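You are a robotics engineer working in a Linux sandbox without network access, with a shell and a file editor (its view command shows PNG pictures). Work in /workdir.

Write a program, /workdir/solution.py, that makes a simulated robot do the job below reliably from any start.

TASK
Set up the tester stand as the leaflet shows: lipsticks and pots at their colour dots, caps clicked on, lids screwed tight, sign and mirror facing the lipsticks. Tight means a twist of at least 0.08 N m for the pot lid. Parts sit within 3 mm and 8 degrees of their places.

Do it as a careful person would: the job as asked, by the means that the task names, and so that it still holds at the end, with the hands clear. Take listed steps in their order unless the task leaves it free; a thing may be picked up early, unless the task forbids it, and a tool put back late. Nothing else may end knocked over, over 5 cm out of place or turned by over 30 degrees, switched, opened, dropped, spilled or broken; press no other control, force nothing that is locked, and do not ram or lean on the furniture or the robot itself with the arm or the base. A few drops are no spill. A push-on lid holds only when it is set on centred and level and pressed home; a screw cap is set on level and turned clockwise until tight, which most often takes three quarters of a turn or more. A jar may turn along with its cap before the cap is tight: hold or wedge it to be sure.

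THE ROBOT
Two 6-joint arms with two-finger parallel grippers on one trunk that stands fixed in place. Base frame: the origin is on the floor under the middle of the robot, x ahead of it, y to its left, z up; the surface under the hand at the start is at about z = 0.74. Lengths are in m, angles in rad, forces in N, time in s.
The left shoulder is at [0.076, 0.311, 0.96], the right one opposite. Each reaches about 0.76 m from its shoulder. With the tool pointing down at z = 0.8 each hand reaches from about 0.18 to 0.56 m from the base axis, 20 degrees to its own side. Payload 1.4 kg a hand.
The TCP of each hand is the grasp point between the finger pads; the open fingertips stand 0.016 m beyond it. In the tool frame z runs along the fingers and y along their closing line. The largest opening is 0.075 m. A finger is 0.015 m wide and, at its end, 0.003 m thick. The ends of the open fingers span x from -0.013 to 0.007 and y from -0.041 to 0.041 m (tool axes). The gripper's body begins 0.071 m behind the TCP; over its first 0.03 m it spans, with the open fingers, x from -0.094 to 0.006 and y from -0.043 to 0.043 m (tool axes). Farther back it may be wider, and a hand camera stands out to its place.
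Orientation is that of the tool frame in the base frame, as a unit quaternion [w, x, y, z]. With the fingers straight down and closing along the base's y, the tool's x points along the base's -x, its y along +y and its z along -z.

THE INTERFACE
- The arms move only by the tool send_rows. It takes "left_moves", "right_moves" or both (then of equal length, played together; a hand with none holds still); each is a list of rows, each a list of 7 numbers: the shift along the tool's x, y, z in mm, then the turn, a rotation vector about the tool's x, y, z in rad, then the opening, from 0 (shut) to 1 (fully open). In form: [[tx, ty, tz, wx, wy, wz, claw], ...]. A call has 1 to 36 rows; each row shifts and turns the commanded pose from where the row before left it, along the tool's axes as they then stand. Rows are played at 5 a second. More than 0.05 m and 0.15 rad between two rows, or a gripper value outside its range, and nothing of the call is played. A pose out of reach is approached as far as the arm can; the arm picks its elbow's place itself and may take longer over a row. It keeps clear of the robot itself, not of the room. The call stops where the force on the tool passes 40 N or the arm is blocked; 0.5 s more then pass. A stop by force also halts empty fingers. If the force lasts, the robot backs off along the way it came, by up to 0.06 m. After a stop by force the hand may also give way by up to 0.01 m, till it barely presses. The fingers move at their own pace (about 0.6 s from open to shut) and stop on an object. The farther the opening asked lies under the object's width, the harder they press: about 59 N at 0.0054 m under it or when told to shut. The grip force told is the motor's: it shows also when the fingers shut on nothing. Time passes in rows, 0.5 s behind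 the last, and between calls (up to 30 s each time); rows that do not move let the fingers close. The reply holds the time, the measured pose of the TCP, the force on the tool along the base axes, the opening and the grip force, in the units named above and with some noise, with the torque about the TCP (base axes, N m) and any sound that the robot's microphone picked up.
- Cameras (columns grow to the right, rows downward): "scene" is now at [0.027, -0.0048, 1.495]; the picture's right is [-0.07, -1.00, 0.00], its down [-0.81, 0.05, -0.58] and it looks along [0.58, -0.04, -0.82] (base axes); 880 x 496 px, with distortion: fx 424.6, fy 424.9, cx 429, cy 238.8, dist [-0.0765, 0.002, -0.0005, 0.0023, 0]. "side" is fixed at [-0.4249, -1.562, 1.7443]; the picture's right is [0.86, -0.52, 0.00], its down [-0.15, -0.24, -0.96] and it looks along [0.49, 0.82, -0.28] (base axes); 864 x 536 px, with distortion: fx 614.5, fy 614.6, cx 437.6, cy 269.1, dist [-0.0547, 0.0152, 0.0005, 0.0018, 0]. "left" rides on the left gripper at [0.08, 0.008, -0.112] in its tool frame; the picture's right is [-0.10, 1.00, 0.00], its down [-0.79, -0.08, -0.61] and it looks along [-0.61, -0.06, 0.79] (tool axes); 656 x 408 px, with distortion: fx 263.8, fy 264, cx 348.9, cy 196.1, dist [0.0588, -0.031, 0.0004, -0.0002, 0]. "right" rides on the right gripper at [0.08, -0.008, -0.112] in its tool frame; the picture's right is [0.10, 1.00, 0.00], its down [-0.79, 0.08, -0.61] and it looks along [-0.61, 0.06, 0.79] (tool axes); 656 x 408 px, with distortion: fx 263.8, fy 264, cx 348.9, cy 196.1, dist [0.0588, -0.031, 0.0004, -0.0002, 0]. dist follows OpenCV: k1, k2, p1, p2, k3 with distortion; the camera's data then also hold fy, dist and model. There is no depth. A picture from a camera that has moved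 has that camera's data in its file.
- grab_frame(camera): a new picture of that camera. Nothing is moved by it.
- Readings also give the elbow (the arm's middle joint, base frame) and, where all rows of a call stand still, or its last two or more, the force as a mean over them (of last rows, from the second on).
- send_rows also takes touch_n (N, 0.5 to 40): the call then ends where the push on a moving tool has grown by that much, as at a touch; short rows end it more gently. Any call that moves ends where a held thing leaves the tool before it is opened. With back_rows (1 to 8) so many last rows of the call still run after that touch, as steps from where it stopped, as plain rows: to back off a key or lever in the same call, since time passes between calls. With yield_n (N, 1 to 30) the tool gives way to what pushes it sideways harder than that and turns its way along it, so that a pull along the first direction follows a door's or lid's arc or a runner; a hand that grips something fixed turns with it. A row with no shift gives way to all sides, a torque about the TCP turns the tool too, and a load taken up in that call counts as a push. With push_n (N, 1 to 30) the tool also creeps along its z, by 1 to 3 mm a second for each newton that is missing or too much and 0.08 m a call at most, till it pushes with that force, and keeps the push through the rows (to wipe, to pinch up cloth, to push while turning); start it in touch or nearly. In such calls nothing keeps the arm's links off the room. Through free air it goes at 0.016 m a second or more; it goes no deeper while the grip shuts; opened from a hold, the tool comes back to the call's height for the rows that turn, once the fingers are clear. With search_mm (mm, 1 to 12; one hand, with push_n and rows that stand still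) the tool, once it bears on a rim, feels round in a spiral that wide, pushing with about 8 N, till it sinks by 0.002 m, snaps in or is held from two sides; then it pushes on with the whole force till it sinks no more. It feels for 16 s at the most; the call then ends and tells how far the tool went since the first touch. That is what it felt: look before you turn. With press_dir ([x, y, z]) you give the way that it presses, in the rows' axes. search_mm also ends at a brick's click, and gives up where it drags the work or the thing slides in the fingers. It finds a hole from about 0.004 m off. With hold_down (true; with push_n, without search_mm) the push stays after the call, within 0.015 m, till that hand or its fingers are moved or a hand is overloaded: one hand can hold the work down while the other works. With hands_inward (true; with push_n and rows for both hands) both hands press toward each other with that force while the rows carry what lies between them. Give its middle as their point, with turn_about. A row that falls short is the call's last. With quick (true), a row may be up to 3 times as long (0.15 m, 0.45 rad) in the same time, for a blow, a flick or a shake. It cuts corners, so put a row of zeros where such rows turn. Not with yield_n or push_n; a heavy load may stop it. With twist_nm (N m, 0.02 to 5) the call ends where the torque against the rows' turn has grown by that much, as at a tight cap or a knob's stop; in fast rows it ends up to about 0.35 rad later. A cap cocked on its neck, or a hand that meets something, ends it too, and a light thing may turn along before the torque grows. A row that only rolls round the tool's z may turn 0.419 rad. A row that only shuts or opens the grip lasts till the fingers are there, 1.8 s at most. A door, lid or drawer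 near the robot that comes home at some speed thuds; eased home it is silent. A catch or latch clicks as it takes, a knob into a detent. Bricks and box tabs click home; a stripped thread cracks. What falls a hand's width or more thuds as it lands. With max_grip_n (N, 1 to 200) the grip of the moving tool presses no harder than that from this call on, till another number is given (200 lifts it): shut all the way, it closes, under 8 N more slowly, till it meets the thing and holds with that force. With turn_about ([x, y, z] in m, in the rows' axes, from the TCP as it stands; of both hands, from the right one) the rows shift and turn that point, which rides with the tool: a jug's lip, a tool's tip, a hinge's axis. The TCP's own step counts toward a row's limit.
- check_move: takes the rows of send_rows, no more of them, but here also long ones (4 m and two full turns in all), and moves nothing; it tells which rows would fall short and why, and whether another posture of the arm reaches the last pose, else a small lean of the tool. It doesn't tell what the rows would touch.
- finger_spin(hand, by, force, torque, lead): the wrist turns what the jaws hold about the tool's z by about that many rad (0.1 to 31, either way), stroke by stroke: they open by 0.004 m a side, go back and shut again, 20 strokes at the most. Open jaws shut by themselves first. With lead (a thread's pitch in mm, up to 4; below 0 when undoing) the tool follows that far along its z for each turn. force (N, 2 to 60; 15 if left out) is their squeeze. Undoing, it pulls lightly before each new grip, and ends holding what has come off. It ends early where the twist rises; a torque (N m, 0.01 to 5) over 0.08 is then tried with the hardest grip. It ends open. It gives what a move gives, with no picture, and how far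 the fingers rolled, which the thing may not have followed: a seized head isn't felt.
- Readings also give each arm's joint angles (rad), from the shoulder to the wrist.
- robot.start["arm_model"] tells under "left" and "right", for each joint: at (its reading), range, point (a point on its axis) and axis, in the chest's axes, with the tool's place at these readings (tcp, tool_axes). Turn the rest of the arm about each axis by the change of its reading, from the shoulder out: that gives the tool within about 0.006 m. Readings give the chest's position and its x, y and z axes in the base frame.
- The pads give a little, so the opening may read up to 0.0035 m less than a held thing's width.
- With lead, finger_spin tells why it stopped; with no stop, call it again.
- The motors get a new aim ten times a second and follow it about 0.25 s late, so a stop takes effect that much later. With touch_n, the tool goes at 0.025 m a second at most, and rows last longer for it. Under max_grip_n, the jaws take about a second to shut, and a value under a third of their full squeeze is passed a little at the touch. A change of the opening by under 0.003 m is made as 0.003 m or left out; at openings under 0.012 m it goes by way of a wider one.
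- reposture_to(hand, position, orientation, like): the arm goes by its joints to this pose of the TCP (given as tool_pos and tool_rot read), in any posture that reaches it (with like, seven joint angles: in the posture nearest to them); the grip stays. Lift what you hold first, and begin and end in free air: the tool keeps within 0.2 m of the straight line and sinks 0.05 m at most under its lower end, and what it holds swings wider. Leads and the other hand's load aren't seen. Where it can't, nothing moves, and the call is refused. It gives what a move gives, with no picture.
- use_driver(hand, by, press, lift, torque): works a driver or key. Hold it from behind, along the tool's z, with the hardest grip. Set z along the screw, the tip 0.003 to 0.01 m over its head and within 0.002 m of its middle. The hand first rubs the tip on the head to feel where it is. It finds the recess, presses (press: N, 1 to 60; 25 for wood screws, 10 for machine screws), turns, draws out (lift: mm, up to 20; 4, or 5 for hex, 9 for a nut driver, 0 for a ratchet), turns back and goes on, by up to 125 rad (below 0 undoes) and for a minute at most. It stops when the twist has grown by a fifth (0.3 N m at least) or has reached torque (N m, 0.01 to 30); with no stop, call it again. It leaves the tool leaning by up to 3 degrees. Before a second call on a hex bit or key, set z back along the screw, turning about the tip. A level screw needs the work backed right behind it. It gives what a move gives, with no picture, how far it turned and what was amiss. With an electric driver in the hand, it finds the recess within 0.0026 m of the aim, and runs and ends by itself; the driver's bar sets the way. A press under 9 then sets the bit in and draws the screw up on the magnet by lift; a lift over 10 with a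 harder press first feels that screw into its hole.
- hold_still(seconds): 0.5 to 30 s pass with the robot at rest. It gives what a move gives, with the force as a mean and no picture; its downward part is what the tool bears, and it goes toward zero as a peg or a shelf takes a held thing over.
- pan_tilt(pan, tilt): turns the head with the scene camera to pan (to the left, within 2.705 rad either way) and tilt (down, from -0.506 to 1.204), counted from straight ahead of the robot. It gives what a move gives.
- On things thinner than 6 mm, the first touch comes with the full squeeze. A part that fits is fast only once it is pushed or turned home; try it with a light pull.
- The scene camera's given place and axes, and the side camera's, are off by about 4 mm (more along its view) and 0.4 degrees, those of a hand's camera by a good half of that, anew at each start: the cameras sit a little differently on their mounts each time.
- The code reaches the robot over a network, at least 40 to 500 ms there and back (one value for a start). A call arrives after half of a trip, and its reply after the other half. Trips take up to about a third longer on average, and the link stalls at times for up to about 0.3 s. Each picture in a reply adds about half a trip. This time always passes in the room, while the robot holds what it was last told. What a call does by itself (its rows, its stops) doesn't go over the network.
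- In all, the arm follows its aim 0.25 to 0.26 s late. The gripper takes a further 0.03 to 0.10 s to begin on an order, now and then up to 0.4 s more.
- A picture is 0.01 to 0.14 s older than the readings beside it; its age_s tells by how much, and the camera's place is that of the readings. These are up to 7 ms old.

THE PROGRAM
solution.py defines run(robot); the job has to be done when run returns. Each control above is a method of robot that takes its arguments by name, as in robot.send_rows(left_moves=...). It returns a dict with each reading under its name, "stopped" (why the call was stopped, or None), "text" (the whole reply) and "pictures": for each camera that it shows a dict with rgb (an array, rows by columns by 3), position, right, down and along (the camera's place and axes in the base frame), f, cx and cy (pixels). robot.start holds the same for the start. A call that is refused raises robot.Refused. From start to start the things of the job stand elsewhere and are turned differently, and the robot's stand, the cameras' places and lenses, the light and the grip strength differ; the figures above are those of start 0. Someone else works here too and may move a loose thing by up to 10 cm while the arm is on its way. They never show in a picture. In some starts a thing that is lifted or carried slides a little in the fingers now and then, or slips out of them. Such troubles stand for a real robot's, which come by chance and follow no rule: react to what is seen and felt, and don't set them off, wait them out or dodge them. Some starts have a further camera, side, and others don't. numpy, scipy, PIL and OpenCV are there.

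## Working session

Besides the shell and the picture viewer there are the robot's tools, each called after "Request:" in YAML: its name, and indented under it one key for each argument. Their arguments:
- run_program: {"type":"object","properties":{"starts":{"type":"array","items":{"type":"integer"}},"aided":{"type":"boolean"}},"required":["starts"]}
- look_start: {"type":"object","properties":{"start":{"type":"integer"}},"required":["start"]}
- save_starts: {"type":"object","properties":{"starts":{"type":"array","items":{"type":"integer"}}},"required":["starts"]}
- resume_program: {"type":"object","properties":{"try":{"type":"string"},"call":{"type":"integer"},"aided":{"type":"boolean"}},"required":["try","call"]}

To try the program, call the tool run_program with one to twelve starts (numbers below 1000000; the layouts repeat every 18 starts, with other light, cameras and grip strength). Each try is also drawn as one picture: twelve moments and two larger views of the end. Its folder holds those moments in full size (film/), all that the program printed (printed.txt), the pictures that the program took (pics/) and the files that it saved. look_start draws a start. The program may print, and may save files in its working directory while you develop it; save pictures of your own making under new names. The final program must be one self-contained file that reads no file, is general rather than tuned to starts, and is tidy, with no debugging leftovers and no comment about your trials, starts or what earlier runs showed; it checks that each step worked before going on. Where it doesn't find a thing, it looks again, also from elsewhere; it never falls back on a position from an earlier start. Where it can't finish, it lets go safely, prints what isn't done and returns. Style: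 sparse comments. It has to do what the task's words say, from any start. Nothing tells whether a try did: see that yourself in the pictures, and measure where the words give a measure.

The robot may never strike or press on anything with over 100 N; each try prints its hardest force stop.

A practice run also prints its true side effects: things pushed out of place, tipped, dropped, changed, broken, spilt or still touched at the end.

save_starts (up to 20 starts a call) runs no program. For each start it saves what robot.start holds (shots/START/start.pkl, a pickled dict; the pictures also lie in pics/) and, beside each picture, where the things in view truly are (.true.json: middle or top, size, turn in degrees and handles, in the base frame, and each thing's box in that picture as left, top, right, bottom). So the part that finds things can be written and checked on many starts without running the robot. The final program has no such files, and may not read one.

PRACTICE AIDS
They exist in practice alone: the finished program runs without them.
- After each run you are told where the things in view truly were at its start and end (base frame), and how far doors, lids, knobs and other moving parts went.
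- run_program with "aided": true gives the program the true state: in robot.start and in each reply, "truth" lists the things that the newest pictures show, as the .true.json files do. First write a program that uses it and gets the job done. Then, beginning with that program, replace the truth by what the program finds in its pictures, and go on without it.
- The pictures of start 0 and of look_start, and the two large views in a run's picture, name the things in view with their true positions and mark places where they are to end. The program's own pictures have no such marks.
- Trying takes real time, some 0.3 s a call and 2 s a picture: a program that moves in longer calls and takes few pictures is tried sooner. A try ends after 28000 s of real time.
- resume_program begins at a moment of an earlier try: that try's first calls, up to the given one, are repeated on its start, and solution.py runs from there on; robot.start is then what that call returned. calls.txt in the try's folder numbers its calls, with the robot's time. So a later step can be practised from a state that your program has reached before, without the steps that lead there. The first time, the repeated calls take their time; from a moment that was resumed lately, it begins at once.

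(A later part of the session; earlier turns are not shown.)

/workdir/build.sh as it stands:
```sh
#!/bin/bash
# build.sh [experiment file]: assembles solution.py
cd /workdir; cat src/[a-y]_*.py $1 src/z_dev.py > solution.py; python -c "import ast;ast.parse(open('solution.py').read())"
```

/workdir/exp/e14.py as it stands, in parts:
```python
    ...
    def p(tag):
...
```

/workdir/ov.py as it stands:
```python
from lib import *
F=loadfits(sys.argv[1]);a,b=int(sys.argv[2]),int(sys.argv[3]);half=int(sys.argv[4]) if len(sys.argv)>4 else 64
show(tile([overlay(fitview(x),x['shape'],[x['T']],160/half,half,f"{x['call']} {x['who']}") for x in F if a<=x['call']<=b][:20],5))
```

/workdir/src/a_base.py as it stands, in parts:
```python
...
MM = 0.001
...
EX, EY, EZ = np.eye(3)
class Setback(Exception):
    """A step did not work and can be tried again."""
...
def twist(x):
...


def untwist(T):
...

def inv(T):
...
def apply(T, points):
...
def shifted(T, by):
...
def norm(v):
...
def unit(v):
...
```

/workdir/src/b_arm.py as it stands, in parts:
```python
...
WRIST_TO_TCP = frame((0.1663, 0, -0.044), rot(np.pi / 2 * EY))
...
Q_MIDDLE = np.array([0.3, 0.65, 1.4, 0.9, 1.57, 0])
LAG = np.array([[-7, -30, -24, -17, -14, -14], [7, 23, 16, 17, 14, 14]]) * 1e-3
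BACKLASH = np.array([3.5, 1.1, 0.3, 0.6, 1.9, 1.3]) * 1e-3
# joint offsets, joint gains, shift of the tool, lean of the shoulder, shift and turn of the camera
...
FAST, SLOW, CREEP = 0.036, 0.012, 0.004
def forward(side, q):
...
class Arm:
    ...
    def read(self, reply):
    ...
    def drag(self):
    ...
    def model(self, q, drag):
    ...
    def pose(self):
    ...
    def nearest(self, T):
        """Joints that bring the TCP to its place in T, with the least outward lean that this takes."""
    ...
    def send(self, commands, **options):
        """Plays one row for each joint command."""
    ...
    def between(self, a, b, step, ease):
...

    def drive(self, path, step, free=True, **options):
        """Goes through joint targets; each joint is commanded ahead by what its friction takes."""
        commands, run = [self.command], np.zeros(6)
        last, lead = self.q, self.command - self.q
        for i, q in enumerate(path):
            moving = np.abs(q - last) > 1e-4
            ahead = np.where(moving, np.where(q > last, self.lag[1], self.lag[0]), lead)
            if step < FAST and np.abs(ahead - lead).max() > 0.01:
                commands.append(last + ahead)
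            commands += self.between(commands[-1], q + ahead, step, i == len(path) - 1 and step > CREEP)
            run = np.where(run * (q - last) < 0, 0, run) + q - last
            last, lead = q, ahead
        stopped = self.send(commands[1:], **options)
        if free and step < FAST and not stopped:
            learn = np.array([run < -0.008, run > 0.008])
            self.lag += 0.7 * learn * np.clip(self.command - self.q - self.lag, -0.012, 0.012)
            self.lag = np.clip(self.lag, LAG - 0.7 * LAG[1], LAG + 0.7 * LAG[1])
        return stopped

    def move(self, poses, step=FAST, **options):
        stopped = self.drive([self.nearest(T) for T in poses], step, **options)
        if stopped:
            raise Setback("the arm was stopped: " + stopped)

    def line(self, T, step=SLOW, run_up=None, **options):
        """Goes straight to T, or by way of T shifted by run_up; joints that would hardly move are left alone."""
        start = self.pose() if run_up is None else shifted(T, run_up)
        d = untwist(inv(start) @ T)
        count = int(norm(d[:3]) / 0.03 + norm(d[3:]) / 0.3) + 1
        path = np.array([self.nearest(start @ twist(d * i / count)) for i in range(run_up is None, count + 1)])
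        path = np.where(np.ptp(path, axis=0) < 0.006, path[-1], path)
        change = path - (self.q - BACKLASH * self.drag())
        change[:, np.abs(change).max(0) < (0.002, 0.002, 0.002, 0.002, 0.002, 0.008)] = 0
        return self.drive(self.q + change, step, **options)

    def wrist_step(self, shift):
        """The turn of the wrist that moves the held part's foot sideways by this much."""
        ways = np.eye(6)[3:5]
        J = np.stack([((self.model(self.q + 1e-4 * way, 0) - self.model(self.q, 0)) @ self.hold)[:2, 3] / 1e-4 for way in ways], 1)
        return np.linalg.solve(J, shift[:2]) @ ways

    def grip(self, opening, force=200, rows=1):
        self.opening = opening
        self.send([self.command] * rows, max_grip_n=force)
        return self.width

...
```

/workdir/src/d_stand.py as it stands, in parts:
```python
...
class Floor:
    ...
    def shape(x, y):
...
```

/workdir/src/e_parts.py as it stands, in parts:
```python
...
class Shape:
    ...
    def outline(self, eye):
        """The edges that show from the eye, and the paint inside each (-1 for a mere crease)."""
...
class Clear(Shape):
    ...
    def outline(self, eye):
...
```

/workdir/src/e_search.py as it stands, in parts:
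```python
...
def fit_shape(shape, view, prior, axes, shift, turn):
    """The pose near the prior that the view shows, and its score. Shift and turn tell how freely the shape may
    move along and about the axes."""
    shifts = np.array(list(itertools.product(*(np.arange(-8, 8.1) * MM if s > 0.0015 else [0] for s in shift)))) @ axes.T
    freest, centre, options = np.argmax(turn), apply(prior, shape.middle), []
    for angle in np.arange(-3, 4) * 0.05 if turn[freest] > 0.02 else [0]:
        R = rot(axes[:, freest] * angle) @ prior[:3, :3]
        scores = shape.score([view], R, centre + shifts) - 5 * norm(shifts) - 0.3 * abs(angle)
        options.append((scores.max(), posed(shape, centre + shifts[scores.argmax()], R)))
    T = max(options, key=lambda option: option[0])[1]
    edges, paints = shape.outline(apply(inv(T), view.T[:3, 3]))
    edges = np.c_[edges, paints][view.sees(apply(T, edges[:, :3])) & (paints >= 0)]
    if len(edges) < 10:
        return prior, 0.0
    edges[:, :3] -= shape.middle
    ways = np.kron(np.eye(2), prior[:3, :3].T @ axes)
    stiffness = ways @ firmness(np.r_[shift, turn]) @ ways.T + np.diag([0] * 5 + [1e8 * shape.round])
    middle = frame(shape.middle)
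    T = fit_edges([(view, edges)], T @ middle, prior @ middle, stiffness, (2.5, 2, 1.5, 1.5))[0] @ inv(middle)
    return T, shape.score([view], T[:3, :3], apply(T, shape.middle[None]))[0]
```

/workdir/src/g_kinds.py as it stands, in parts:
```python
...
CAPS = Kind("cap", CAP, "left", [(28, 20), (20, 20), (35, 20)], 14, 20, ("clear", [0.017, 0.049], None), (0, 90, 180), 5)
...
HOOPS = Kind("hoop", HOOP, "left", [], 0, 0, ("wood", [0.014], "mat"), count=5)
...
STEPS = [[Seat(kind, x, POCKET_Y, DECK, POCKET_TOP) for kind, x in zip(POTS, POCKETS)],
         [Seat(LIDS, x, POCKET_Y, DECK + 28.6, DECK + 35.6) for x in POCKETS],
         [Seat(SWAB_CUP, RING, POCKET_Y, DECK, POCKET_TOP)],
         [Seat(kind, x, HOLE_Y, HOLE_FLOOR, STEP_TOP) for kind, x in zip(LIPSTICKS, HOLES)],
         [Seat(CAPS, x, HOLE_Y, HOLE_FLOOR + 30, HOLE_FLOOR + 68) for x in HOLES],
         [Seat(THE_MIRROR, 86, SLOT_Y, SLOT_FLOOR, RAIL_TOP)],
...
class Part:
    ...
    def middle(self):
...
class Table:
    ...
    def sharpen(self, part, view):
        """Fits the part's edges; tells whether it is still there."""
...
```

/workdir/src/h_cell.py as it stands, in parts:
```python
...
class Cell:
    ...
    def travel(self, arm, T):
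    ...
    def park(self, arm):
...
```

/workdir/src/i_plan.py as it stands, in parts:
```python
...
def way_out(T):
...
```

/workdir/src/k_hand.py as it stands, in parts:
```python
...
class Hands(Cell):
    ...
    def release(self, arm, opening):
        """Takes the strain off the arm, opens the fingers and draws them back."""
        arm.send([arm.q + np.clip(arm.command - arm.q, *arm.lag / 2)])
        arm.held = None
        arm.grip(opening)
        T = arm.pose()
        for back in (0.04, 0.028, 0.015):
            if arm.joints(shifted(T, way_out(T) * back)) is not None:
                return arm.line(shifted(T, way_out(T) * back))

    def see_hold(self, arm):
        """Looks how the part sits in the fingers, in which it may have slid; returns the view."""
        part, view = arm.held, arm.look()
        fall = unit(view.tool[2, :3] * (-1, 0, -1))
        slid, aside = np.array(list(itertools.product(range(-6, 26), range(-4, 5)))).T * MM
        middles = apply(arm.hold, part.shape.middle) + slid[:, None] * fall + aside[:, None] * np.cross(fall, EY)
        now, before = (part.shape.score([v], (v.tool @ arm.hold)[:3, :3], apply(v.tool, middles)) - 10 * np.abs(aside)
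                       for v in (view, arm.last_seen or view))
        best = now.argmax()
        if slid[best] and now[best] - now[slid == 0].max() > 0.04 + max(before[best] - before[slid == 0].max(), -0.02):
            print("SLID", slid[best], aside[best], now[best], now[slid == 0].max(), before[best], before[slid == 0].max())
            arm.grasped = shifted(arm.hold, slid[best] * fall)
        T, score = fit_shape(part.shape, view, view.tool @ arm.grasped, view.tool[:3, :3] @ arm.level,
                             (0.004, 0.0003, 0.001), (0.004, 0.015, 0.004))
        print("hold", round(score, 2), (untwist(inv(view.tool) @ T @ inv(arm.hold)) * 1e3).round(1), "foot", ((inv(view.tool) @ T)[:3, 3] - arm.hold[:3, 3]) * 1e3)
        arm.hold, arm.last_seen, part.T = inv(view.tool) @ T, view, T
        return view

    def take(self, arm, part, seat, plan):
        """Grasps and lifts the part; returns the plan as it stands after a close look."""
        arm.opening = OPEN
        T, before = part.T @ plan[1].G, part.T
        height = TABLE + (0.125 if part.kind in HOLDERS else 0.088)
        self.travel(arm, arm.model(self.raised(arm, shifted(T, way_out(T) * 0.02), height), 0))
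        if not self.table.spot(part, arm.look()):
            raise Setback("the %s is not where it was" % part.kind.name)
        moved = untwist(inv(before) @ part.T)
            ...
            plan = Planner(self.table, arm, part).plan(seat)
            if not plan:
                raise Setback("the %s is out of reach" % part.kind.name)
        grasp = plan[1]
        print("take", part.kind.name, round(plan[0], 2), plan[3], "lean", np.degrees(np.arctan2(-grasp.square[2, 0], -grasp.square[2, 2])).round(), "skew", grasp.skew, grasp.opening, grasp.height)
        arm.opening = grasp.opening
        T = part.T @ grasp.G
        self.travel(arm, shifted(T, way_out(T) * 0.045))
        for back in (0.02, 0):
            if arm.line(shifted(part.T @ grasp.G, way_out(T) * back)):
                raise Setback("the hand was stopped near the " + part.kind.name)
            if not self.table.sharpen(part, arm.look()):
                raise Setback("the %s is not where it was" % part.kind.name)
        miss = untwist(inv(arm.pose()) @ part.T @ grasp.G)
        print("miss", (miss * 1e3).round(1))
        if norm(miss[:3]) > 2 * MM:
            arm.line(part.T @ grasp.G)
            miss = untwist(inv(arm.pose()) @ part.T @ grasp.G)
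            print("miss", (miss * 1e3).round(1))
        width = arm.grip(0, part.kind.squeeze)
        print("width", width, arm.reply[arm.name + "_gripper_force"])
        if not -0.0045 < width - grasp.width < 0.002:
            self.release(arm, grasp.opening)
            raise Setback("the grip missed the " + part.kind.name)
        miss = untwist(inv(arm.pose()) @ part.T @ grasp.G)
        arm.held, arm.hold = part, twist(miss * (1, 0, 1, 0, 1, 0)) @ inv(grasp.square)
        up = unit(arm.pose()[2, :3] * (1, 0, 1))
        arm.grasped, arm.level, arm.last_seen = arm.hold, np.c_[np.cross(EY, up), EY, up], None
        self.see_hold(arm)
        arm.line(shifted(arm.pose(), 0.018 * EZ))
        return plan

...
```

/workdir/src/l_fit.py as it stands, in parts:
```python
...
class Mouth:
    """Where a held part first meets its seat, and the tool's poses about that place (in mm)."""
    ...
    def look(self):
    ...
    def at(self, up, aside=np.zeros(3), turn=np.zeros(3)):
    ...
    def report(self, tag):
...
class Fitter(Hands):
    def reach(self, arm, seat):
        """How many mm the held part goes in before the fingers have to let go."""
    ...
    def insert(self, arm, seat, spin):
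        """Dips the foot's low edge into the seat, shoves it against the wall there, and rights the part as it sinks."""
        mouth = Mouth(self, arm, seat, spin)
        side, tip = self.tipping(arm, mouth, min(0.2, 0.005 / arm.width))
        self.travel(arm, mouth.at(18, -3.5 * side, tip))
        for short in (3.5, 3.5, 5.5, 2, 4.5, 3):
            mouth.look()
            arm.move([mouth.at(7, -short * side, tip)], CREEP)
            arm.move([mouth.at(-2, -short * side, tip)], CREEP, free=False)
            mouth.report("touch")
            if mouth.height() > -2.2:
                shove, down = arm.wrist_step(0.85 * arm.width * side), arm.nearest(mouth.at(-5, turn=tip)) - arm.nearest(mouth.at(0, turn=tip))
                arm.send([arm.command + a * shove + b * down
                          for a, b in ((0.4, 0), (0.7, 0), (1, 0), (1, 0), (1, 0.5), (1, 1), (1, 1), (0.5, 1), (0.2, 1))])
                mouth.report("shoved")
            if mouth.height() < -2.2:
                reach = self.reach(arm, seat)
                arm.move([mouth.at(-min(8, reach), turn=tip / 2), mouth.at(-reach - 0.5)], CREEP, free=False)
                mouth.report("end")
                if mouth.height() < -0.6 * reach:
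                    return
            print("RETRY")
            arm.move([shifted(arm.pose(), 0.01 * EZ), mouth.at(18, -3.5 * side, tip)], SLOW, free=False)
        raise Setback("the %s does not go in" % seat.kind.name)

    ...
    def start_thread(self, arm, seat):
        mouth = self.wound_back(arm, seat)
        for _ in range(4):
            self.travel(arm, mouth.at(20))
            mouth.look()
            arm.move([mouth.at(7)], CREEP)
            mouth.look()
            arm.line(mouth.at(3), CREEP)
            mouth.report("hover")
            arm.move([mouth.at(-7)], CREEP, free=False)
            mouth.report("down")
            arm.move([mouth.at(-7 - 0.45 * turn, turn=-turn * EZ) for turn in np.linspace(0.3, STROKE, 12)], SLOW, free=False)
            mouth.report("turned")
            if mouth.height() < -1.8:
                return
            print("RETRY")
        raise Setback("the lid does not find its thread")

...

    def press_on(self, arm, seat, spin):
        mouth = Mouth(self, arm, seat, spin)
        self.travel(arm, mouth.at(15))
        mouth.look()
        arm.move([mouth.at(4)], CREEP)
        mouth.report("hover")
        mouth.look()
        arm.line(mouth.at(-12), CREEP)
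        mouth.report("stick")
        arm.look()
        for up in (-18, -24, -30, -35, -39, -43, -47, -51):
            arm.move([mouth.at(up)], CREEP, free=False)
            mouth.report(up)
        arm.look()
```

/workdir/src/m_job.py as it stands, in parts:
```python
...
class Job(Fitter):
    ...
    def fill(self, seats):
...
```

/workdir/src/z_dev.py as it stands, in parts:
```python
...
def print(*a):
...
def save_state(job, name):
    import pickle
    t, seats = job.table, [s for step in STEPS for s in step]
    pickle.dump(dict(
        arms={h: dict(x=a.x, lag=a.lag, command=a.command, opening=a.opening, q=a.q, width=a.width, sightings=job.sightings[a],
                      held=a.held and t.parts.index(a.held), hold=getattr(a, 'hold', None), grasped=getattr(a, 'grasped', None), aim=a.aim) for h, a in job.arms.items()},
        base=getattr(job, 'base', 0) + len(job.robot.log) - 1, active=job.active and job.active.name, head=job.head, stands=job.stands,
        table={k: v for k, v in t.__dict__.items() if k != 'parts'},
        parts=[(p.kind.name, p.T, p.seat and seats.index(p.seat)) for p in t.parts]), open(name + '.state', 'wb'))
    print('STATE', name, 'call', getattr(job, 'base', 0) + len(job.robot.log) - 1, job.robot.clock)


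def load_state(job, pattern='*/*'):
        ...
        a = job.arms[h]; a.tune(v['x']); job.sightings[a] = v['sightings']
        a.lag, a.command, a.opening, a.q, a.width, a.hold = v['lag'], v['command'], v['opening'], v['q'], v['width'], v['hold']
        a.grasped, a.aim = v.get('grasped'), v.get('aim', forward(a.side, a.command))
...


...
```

```bash
cd /workdir; python - <<'E'
s=open('src/b_arm.py').read()
s=s.replace("LAG = np.array([[-7, -30, -24, -17, -14, -14], [7, 23, 16, 17, 14, 14]]) * 1e-3","LAG = np.array([[-5.5, -26, -20, -17, -14, -14], [5.5, 20, 12, 17, 14, 14]]) * 1e-3")
old=s[s.index("    def drive(self"):s.index("    def move(self")]
new='''    def load(self, q):
        """How much more than usual each joint's friction is; the shoulder's grows with the reach."""
        return 1 + 2.3 * (norm((forward(self.side, q) @ inv(WRIST_TO_TCP))[:2, 3] - self.base[:2]) - 0.35) * np.eye(6)[1]

    def drive(self, path, step, learn=False, **options):
        """Goes through joint targets; each joint is commanded ahead by what its friction takes, which can be
        learned from a slow move through free air."""
        commands, run = [self.command], np.zeros(6)
        last, lead = self.q, self.command - self.q
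        for i, q in enumerate(path):
            ahead = np.where(np.abs(q - last) > 1e-4, np.where(q > last, self.lag[1], self.lag[0]) * self.load(q), lead)
            if step < FAST and np.abs(ahead - lead).max() > 0.01:
                commands.append(last + ahead)
            commands += self.between(commands[-1], q + ahead, step, i == len(path) - 1 and step > CREEP)
            run = np.where(run * (q - last) < 0, 0, run) + q - last
            last, lead = q, ahead
        stopped = self.send(commands[1:], **options)
        if learn and not stopped:
            change = np.clip((self.command - self.q) / self.load(self.q) - self.lag, -0.008, 0.008)
            self.lag = np.clip(self.lag + 0.35 * np.array([run < -0.006, run > 0.006]) * change, LAG - 0.7 * LAG[1], LAG + 0.7 * LAG[1])
        return stopped

'''
s=s.replace(old,new)
old=s[s.index("    def line(self"):s.index("    def wrist_step(self")]
new='''    def line(self, T, step=SLOW, **options):
        """Goes straight to T; joints that would hardly move are left alone."""
        start = self.pose()
        d = untwist(inv(start) @ T)
        count = int(norm(d[:3]) / 0.03 + norm(d[3:]) / 0.3) + 1
        path = np.array([self.nearest(start @ twist(d * i / count)) for i in range(1, count + 1)])
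        path = np.where(np.ptp(path, axis=0) < 0.006, path[-1], path)
        change = path - (self.q - BACKLASH * self.drag())
        change[:, np.abs(change).max(0) < (0.002, 0.002, 0.002, 0.002, 0.002, 0.008)] = 0
        return self.drive(self.q + change, step, **options)

'''
s=s.replace(old,new)
open('src/b_arm.py','w').write(s)
s=open('src/l_fit.py').read()
s=s.replace(", free=False","")
s=s.replace("arm.move([mouth.at(7, -short * side, tip)], CREEP)","arm.move([mouth.at(7, -short * side, tip)], CREEP, learn=True)")
s=s.replace("arm.move([mouth.at(7)], CREEP)","arm.move([mouth.at(7)], CREEP, learn=True)")
a=s.index("    def press_on(")
s=s[:a]+'''    def press_on(self, arm, seat, spin):
        mouth = Mouth(self, arm, seat, spin)
        self.travel(arm, mouth.at(22))
        mouth.look()
        arm.move([mouth.at(8)], CREEP, learn=True)
        mouth.report("hover")
        mouth.look()
        arm.line(mouth.at(-14), CREEP)
        mouth.report("stick")
        arm.line(mouth.at(-36), CREEP)
        mouth.report("tube")
        for up in range(-42, -90, -6):
            arm.move([mouth.at(up)], CREEP)
            mouth.report(up)
            if "click" in arm.reply["text"] or arm.force[2] > 28:
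                break
        arm.look()


'''
open('src/l_fit.py','w').write(s)
s=open('src/k_hand.py').read()
s=s.replace("if slid[best] and now[best] - now[slid == 0].max() > 0.04 + max(before[best] - before[slid == 0].max(), -0.02):","if abs(slid[best]) > 3.5 * MM and now[best] - now[slid == 0].max() > 0.06 + max(before[best] - before[slid == 0].max(), -0.02):")
old=s[s.index("        for back in (0.02, 0):"):s.index("        width = arm.grip(0")]
new='''        for back in (0.02, 0, 0.018, 0):
            if arm.line(shifted(part.T @ grasp.G, way_out(T) * back), learn=back > 0):
                raise Setback("the hand was stopped near the " + part.kind.name)
            if not self.table.sharpen(part, arm.look()):
                raise Setback("the %s is not where it was" % part.kind.name)
            miss = untwist(inv(arm.pose()) @ part.T @ grasp.G)
            if not back: print("miss", (miss * 1e3).round(1))
            if norm(miss[:3]) < 3 * MM:
                break
'''
s=s.replace(old,new)
s=s.replace('''        miss = untwist(inv(arm.pose()) @ part.T @ grasp.G)
        arm.held''','''        miss = untwist(inv(arm.pose()) @ part.T @ grasp.G)
        arm.held''')
s=s.replace("        arm.line(shifted(arm.pose(), 0.018 * EZ))\n","        arm.line(shifted(arm.pose(), 0.018 * EZ), learn=True)\n")
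open('src/k_hand.py','w').write(s)
s=open('src/z_dev.py').read()
s=s.replace("a.lag, a.command, a.opening, a.q, a.width, a.hold = v['lag'],","a.lag, a.command, a.opening, a.q, a.width, a.hold = v['lag'] if d.get('new') else a.lag,").replace("pickle.dump(dict(\n        arms","pickle.dump(dict(new=True,\n        arms")
open('src/z_dev.py','w').write(s)
E
cat > exp/e13.py <<'E'
def run(robot):
    job = Job(robot)
    load_state(job)
    job.table.parts=[p for p in job.table.parts if p.kind is not HOOPS]
    job.fill(STEPS[4][:3])
    save_state(job,'caps')
    job.park(job.active)
E
./build.sh exp/e13.py
```

```text
(no output)
```

Request:
resume_program:
  try: "030_start6"
  call: 302

```text
start 6: the program ran to its end; ended at 572 s after 55 calls; force stops 0; side effects: none; picture: runs/032_start6/film.png
truly, at the start (base frame, m): tester stand middle [0.526, -0.065, 0.76], turned 165.0 degrees; tester lipstick middle [0.53, 0.165, 0.78], turned -90.0 degrees; tester lipstick middle [0.3, 0.301, 0.774], turned -157.0 degrees; tester lipstick middle [0.489, 0.083, 0.78], turned -69.0 degrees; tester lipstick middle [0.537, 0.248, 0.78], turned -138.0 degrees; tester lipstick middle [0.449, 0.229, 0.78], turned 110.0 degrees; cream pot middle [0.475, -0.44, 0.764], turned -90.0 degrees; cream pot middle [0.485, -0.265, 0.764], turned 15.0 degrees; cream pot middle [0.479, -0.333, 0.764], turned 154.0 degrees; swab cup middle [0.629, -0.266, 0.78], turned 87.0 degrees; tester sign middle [0.655, 0.19, 0.796], turned -90.0 degrees; tester mirror middle [0.655, -0.415, 0.796], turned -90.0 degrees; lipstick cap middle [0.572, 0.294, 0.756], turned -79.0 degrees; lipstick cap middle [0.607, 0.224, 0.756], turned -103.0 degrees; lipstick cap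 middle [0.569, 0.154, 0.756], turned 124.0 degrees; lipstick cap middle [0.613, 0.103, 0.756], turned 96.0 degrees
truly, at the end (base frame, m): tester stand middle [0.336, -0.06, 0.76], turned -92.0 degrees; tester lipstick middle [0.291, 0.042, 0.784], turned -124.0 degrees; tester lipstick middle [0.289, -0.008, 0.784], turned 171.0 degrees; tester lipstick middle [0.288, -0.058, 0.784], turned -101.0 degrees; tester lipstick middle [0.286, -0.108, 0.784], turned 169.0 degrees; tester lipstick middle [0.284, -0.158, 0.784], turned -42.0 degrees; cream pot middle [0.347, 0.038, 0.778], turned -2.0 degrees; cream pot middle [0.345, -0.026, 0.778], turned -3.0 degrees; cream pot middle [0.343, -0.091, 0.778], turned 178.0 degrees; swab cup middle [0.34, -0.159, 0.794], turned 114.0 degrees; tester sign middle [0.655, 0.19, 0.796], turned -90.0 degrees; tester mirror middle [0.655, -0.415, 0.796], turned -90.0 degrees; lipstick cap middle [0.576, 0.293, 0.755], turned -11.0 degrees; lipstick cap middle [0.61, 0.223, 0.756], turned -13.0 degrees; lipstick cap middle [0.339, 0.243, 0.75], turned 20.0 degrees; lipstick cap middle [0.617, 0.103, 0.756], turned 4.0 degrees
 call last):
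  File "solution.py", line 1947, in run
    _run(rec)
    ~~~~^^^^^
  File "solution.py", line 1902, in run
    job.fill(STEPS[4][:3])
    ~~~~~~~~^^^^^^^^^^^^^^
  File "solution.py", line 1888, in fill
    self.place(part, seat, plan)
    ~~~~~~~~~~^^^^^^^^^^^^^^^^^^
  File "solution.py", line 1851, in place
    _, grasp, goal, final = self.take(arm, part, seat, plan)
                            ~~~~~~~~~^^^^^^^^^^^^^^^^^^^^^^^
  File "solution.py", line 1623, in take
    raise Setback("the %s is not where it was" % part.kind.name)
<run_path>.Setback: the cap is not where it was
```

```bash
cd /workdir; grep -v "^stand\|^sharpen\|^spot" runs/032*/dbg.txt | cut -c1-130
```

```text
LOADED /workdir/runs/030_start6/seen.state 0.03129095968187824
===== cap call 0 489.1
take cap 0.54 True lean 15.0 skew 0.0 0.034 0.028
miss [ 0.7  1.7  0.1 -0.2 -4.9  4.3]
width 0.0183 10.1
hold 0.4 [-0.9  0.   0.2 -0.1 -0.   0. ] foot [-0.8635  0.0287  0.1802]
SLID 0.005 0.004 0.3997912250374849 0.3364297803842797 0.3861326474963494 0.40125199084012014
hold 0.17 [-0.1  0.   5.1 -0.  -0.   0. ] foot [-0.1008  0.0173  5.1043]
    hover [1.5 2.5 6.9] [ 2. -1.  9.] [0.6 0.9 2.2] 0.0183
hold 0.17 [ 0.3 -0.  -0.   0.  -0.1 -0. ] foot [ 0.2506 -0.0099 -0.0412]
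    stick [  0.7   0.8 -13.5] [-1. -0.  9.] [0.3 0.1 1.5] 0.0183
    tube [ -0.   -0.4 -35.8] [-2. -0.  7.] [0.9 0.6 1.3] 0.0183
    -42 [  1.4  -0.  -41. ] [-1. -4. -3.] [-0.7  0.3  2.1] 0.0183
    -48 [  1.3  -1.4 -41.2] [-5. -4.  2.] [0.1 0.9 6.7] 0.0183
    -54 [  3.   -2.6 -42. ] [ -8. -12.  -2.] [-1.2 -0.4 10. ] 0.0186
    -60 [  7.1  -8.4 -45.9] [-30. -25.   4.] [-0.4  0.3 12.9] 0.0183
    -66 [  8.6  -9.6 -48.4] [-34. -29.   2.] [-1.8  0.5 13.3] 0.0186
    -72 [  9.4 -12.3 -57.9] [-39. -30.   3.] [ 0.9 -0.5 11.7] 0.0183
    -78 [ 10.8 -12.6 -63.3] [-41. -34.  -2.] [-1.9  0.6 11.9] 0.0183
    -84 [ 11.3 -13.6 -70. ] [-50. -39.   4.] [-0.8  0.5 10.4] 0.018
seated 0.58 [ 0.  -0.   2.9] [-0.    -0.001]
===== cap call 29 528.2
take cap 2.01 False lean -70.0 skew 0.0 0.034 0.028
miss [-1.6 -0.2 -0.7 16.6 -6.5 44.3]
width 0.0183 14.8
hold 0.09 [-0.8 -0.   0.2  0.  -0.4  0. ] foot [-0.8188 -0.0008  0.1837]
hold 0.16 [-0.4  0.   0.1 -0.  -0.2 -0. ] foot [-0.4529  0.0031  0.1056]
down [  0.4   2.6   2.    0.9 -14.3  10.9]
===== cap call 46 556.8
take cap 3.03 False lean 55.0 skew 0.0 0.034 0.028
Traceback (most recent call last):
  File "solution.py", line 1947, in run
    _run(rec)
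    ~~~~^^^^^
  File "solution.py", line 1902, in run
    job.fill(STEPS[4][:3])
    ~~~~~~~~^^^^^^^^^^^^^^
  File "solution.py", line 1888, in fill
    self.place(part, seat, plan)
    ~~~~~~~~~~^^^^^^^^^^^^^^^^^^
  File "solution.py", line 1851, in place
    _, grasp, goal, final = self.take(arm, part, seat, plan)
                            ~~~~~~~~~^^^^^^^^^^^^^^^^^^^^^^^
  File "solution.py", line 1623, in take
    raise Setback("the %s is not where it was" % part.kind.name)
<run_path>.Setback: the cap is not where it was

cpu 9 calls 56
```

```bash
cd /workdir; grep  "^sharpen\|^spot" runs/032*/dbg.txt | cut -c1-130; python ov.py 032 0 99 70
```

```text
spot cap 0.69 0.68 [ 1. -2.  0.]
sharpen 0.56 [-0.2059  1.3533 -0.0278]
sharpen 0.58 [-0.5047  0.1256 -0.0112]
spot cap 0.65 0.65 [1. 0. 0.]
sharpen 0.57 [ 0.2195 -0.1733  0.0233]
sharpen 0.47 [-0.6142  0.4012 -0.0045]
spot cap 0.62 0.61 [-4.  0.  0.]
sharpen 0.27 [-1.3533  0.4132 -0.0069]
sharpen 0.22 [-0.9334  0.7898 -0.0105]
```

View /workdir/v/a.png

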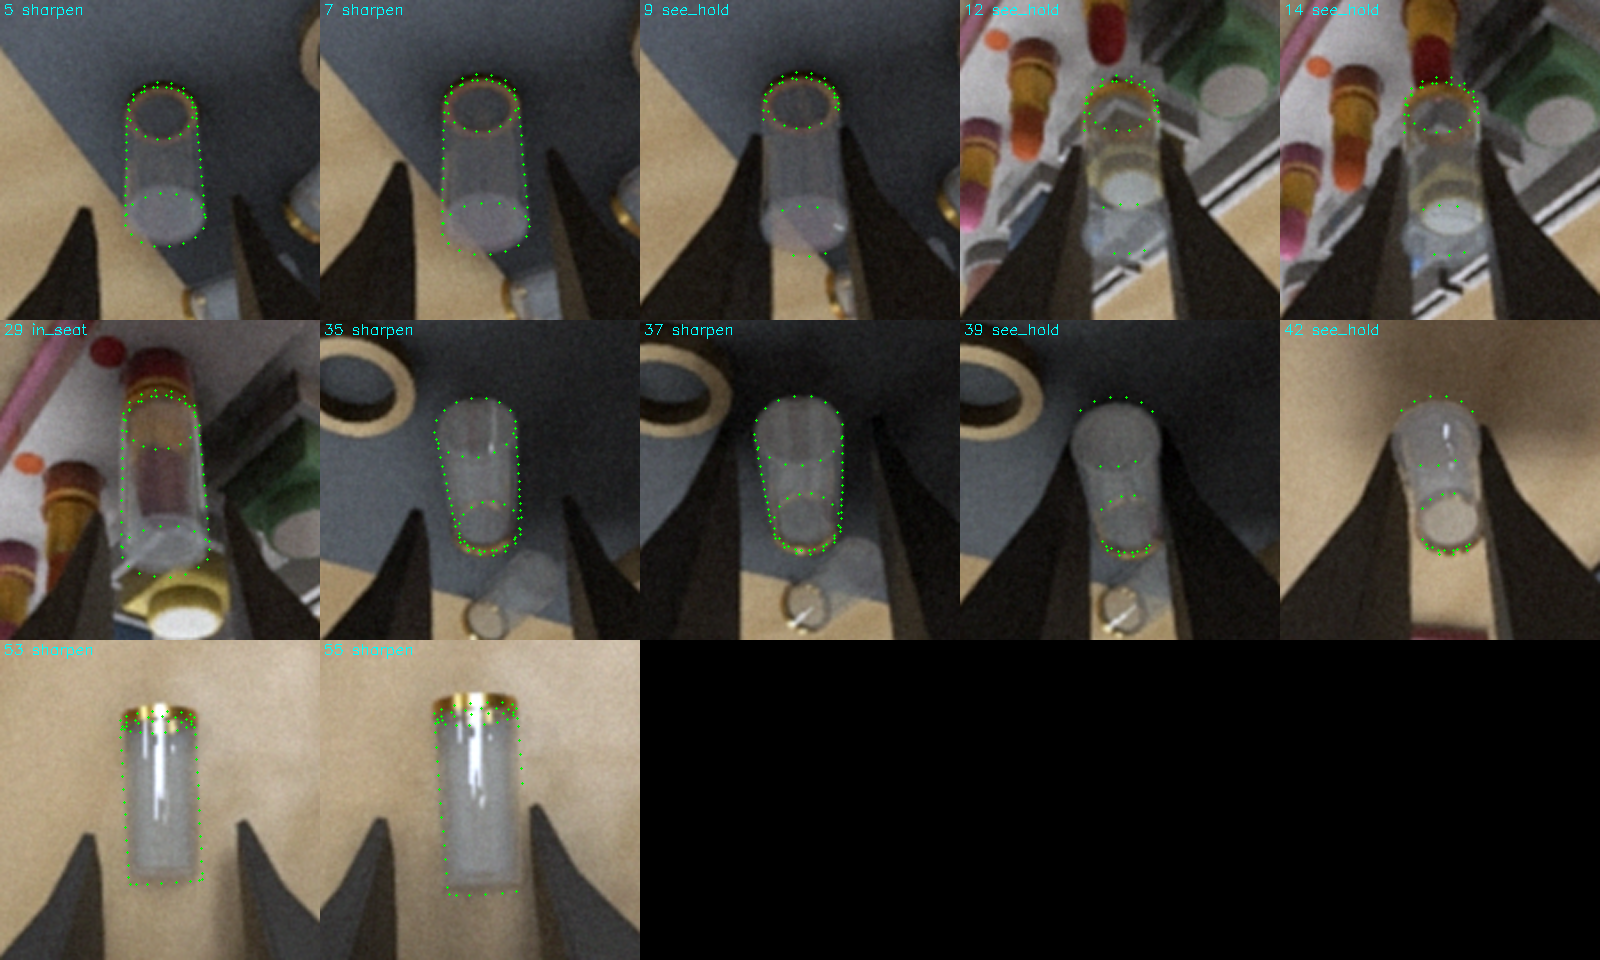

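```bash
cd /workdir; python - <<'E'
s=open('src/b_arm.py').read()
s=s.replace('''    def grip(self, opening''','''    def push(self, force):
        """Bears on what the tool touches with this force, without the soft wrist giving way."""
        J = np.stack([(self.model(self.q + 1e-4 * way, 0) - self.model(self.q, 0))[:3, 3] / 1e-4 for way in np.eye(6)])
        give = J @ force / STIFFNESS
        return self.send(self.between(self.command, self.q + give + np.clip(give, *self.lag), SLOW, True))

    def relax(self):
        self.send(self.between(self.command, self.q + np.clip(self.command - self.q, *self.lag / 2), 0.02, False))

    def grip(self, opening''')
s=s.replace("BACKLASH = ","STIFFNESS = np.array([90, 90, 90, 10, 10, 10])\nBACKLASH = ",1)
open('src/b_arm.py','w').write(s)
s=open('src/l_fit.py').read()
a=s.index("        for up in range(-42, -90, -6):")
s=s[:a]+'''        arm.line(mouth.at(-43), CREEP)
        mouth.report("base")
        arm.grip(0)
        for force in (10, 16, 22, 28, 34):
            arm.push(-force * EZ)
            mouth.report(force)
            if "click" in arm.reply["text"]:
                break
        arm.look()


'''
open('src/l_fit.py','w').write(s)
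s=open('src/k_hand.py').read()
s=s.replace("        arm.send([arm.q + np.clip(arm.command - arm.q, *arm.lag / 2)])\n","        arm.relax()\n")
a=s.index("    def see_hold(self");b=s.index("    def take(self")
s=s[:a]+'''    def see_hold(self, arm):
        """Looks how the part sits in the fingers, in which it may have slid; returns the view."""
        part, view = arm.held, arm.look()
        fall = unit(view.tool[2, :3] * (-1, 0, -1))
        slid, aside = np.array(list(itertools.product(range(-6, 26), range(-3, 4)))).T * MM
        middles = apply(arm.hold, part.shape.middle) + slid[:, None] * fall + aside[:, None] * np.cross(fall, EY)
        now, before = (part.shape.score([v], (v.tool @ arm.hold)[:3, :3], apply(v.tool, middles)) - 12 * np.abs(aside)
                       for v in (view, arm.last_seen or view))
        best = now.argmax()
        gain = now[best] - now[slid == 0].max() - max(before[best] - before[slid == 0].max(), -0.02)
        if abs(slid[best]) > 3.5 * MM and gain > (0.14 if part.kind is CAPS else 0.06):
            print("SLID", slid[best], aside[best], now[best], now[slid == 0].max(), before[best], before[slid == 0].max())
            arm.hold = arm.grasped = shifted(arm.hold, slid[best] * fall)
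        if part.kind is not CAPS or not arm.last_seen:
            T, score = fit_shape(part.shape, view, view.tool @ arm.grasped, view.tool[:3, :3] @ arm.level,
                                 (0.004, 0.0003, 0.001), (0.004, 0.015, 0.004))
            print("hold", round(score, 2), (untwist(inv(view.tool) @ T @ inv(arm.hold)) * 1e3).round(1))
            arm.hold = inv(view.tool) @ T
        arm.last_seen, part.T = view, view.tool @ arm.hold
        return view

'''+s[b:]
open('src/k_hand.py','w').write(s)
s=open('src/e_search.py').read()
old=s[s.index("    T = max(options, key=lambda option: option[0])[1]\n    edges"):s.index("    edges = np.c_[edges, paints]")]
new='''    T = max(options, key=lambda option: option[0])[1]
    if isinstance(shape, Clear):
        return T, shape.score([view], T[:3, :3], apply(T, shape.middle[None]))[0]
    edges, paints = shape.outline(apply(inv(T), view.T[:3, 3]))
'''
s=s.replace(old,new)
open('src/e_search.py','w').write(s)
E
./build.sh exp/e13.py
```

```text
(no output)
```

Request:
resume_program:
  try: "030_start6"
  call: 302

```text
start 6: the program ran to its end; ended at 741 s after 164 calls; force stops 0; side effects: none; picture: runs/033_start6/film.png
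truly, at the start (base frame, m): tester stand middle [0.526, -0.065, 0.76], turned 165.0 degrees; tester lipstick middle [0.53, 0.165, 0.78], turned -90.0 degrees; tester lipstick middle [0.3, 0.301, 0.774], turned -157.0 degrees; tester lipstick middle [0.489, 0.083, 0.78], turned -69.0 degrees; tester lipstick middle [0.537, 0.248, 0.78], turned -138.0 degrees; tester lipstick middle [0.449, 0.229, 0.78], turned 110.0 degrees; cream pot middle [0.475, -0.44, 0.764], turned -90.0 degrees; cream pot middle [0.485, -0.265, 0.764], turned 15.0 degrees; cream pot middle [0.479, -0.333, 0.764], turned 154.0 degrees; swab cup middle [0.629, -0.266, 0.78], turned 87.0 degrees; tester sign middle [0.655, 0.19, 0.796], turned -90.0 degrees; tester mirror middle [0.655, -0.415, 0.796], turned -90.0 degrees; lipstick cap middle [0.572, 0.294, 0.756], turned -79.0 degrees; lipstick cap middle [0.607, 0.224, 0.756], turned -103.0 degrees; lipstick cap middle [0.569, 0.154, 0.756], turned 124.0 degrees; lipstick cap middle [0.613, 0.103, 0.756], turned 96.0 degrees
truly, at the end (base frame, m): tester stand middle [0.336, -0.06, 0.76], turned -92.0 degrees; tester lipstick middle [0.292, 0.041, 0.784], turned -124.0 degrees; tester lipstick middle [0.29, -0.009, 0.784], turned 170.0 degrees; tester lipstick middle [0.288, -0.058, 0.784], turned -104.0 degrees; tester lipstick middle [0.286, -0.108, 0.784], turned 169.0 degrees; tester lipstick middle [0.284, -0.158, 0.784], turned -42.0 degrees; cream pot middle [0.347, 0.038, 0.778], turned -2.0 degrees; cream pot middle [0.345, -0.026, 0.778], turned -3.0 degrees; cream pot middle [0.343, -0.091, 0.778], turned 178.0 degrees; swab cup middle [0.34, -0.159, 0.794], turned 114.0 degrees; tester sign middle [0.655, 0.19, 0.796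], turned -90.0 degrees; tester mirror middle [0.655, -0.415, 0.796], turned -90.0 degrees; lipstick cap middle [0.576, 0.293, 0.755], turned -11.0 degrees; lipstick cap middle [0.288, -0.058, 0.803], turned 53.0 degrees; lipstick cap middle [0.29, -0.009, 0.803], turned 104.0 degrees; lipstick cap middle [0.617, 0.103, 0.756], turned 4.0 degrees
```

```bash
cd /workdir; grep -v "^stand\|^sharpen\|^spot" runs/033*/dbg.txt | cut -c1-130
```

```text
LOADED /workdir/runs/030_start6/seen.state 0.031231424214056155
===== cap call 0 489.1
take cap 0.54 True lean 15.0 skew 0.0 0.034 0.028
miss [ 0.5  1.2 -0.1  2.4 -3.4  5.7]
width 0.0186 10.4
hold 0.43 [-1.   0.   0.3  0.   0.   0. ]
    hover [2.  2.5 7.7] [ 3. -2.  4.] [ 0.7 -0.1  2.2] 0.0183
    stick [ -0.1   1.2 -13.7] [2. 1. 5.] [1.5 0.3 2. ] 0.0183
    tube [  0.6   0.2 -35.3] [-1. -2.  5.] [1.  0.4 3.2] 0.0183
    base [  1.2  -0.9 -36.1] [-5. -4.  6.] [0.  1.2 7.2] 0.0186
    10 [  1.1  -1.  -36.9] [-3. -6.  4.] [ 0.5 -1.  12.6] 0.018
SOUND 20 heard: snap
    16 [  0.2  -0.3 -38.3] [ 0. -3.  2.] [ 0.1 -0.5 17.6] 0.018
    22 [ -0.2   0.6 -38.8] [ 3. -1.  3.] [-0.4  1.1 22.6] 0.018
    28 [ -3.8   4.4 -43.8] [15. 13.  4.] [-0.1 -0.3 25.9] 0.018
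    34 [ -3.6   4.8 -44.2] [17. 13.  5.] [ 0.9 -0.4 31.4] 0.018
seated 0.5 [0. 0. 2.] [ 0.001 -0.001]
===== cap call 28 522.9
take cap 2.01 False lean -70.0 skew 0.0 0.034 0.028
miss [ 0.2 -2.7  1.9  0.2  6.9  7.3]
miss [-0.1 -1.8  3.5  5.8  2.7  5.1]
width 0.018 8.6
hold 0.38 [-0.  0. -0. -0.  0. -0.]
down [  0.6   1.8   1.6   2.1 -11.8   7.9]
===== cap call 49 558.9
take cap 3.02 False lean 55.0 skew 0.0 0.034 0.028
miss [  1.4  -1.8   0.4 -24.1   5.2  48.1]
width 0.0189 11.9
hold 0.36 [-0.8  0.  -0.6  0.   0.  -0. ]
down [-0.7 -1.  -0.3 -7.4 -0.8  5.2]
===== cap call 68 591.3
take cap 0.03 True lean 0.0 skew 0.0 0.034 0.028
miss [ 1.1 -0.   0.2 -1.6  3.1 -6.2]
width 0.0189 13.1
hold 0.34 [ 0.  0.  0. -0.  0. -0.]
    hover [-2.7 -1.9  8.3] [-5. -1. -6.] [-0.1 -0.1  1.5] 0.0189
    stick [  0.3  -2.1 -13.7] [-8. -3. -5.] [-1.1 -0.4  1.4] 0.0189
    tube [  0.6  -1.1 -35.6] [-5. -2. -3.] [-0.6 -0.9  1.7] 0.0189
    base [  1.   -1.4 -36.4] [-6. -3. -3.] [-0.6  0.8  4.9] 0.0189
    10 [  0.2  -1.9 -37. ] [-6. -4. -6.] [-0.3 -0.9 11.1] 0.0186
SOUND 89 heard: snap
    16 [ -0.3  -1.2 -38.7] [-7.  0. -5.] [-0.1 -0.2 18.3] 0.0186
    22 [ -0.3  -0.9 -39.4] [-7.  0. -4.] [ 1.  -1.6 24. ] 0.0186
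    28 [ -2.1   0.1 -40.9] [-2.  4. -3.] [ 0.1 -0.1 27.1] 0.0186
    34 [ -3.2   1.9 -45.8] [ 4.  8. -3.] [ 1.  -1.4 32.5] 0.0183
seated 0.65 [ 0.  0. -1.] [ 0.001 -0.   ]
===== cap call 97 629.3
take cap 2.41 False lean 90.0 skew 0.0 0.034 0.028
miss [ 0.9  0.6 -1.8 -2.5 -0.  50.5]
width 0.0183 12.9
hold 0.72 [-1. -0.  0. -0.  0. -0.]
down [-0.8  1.2  1.1 -4.4 -3.3  3.6]
===== cap call 115 668.6
take cap 3.04 False lean 55.0 skew 0.0 0.034 0.028
miss [ 1.7  1.9  0.7 -6.3  3.1 -3.5]
width 0.0192 11.6
hold 0.32 [-0.  0.  0. -0. -0. -0.]
down [  0.9  -2.5  -0.4  -7.4  -6.9 -10.9]
===== cap call 133 695.9
take cap 0.02 True lean 0.0 skew 0.0 0.034 0.028
miss [ 0.2  1.1 -0.8 -2.2 -0.   1.7]
width 0.0189 15.1
hold 0.32 [-2.  0. -0. -0.  0. -0.]
    hover [ 2.3 -0.7  8.4] [-3.  3.  5.] [0.3 0.5 1.6] 0.0189
    stick [  0.2  -0.5 -14.6] [-4.  3.  3.] [ 0.6 -0.4  1.9] 0.0189
    tube [  0.2  -1.1 -36.7] [-2.  3.  3.] [1.  0.  5.2] 0.0189
    base [  0.2  -1.1 -37. ] [-2.  2.  3.] [ 2.3 -1.5  5.9] 0.0189
    10 [ -0.6  -1.1 -38. ] [-0.  3.  3.] [ 0.  -1.  12.6] 0.0183
SOUND 154 heard: snap
    16 [ -0.9  -0.8 -40. ] [2. 4. 2.] [ 1.1 -0.4 15.7] 0.0183
    22 [ -0.9  -0.7 -40.7] [2. 4. 3.] [-0.3  0.5 23.5] 0.0183
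    28 [ -2.1  -0.6 -44. ] [5. 6. 3.] [-0.9  0.4 28.6] 0.018
    34 [ -3.5   2.2 -49.1] [16. 13.  4.] [ 1.9 -1.1 32.8] 0.018
seated 0.69 [0. 0. 0.] [0.001 0.   ]
STATE caps call 464 734.1
cpu 26 calls 165
```

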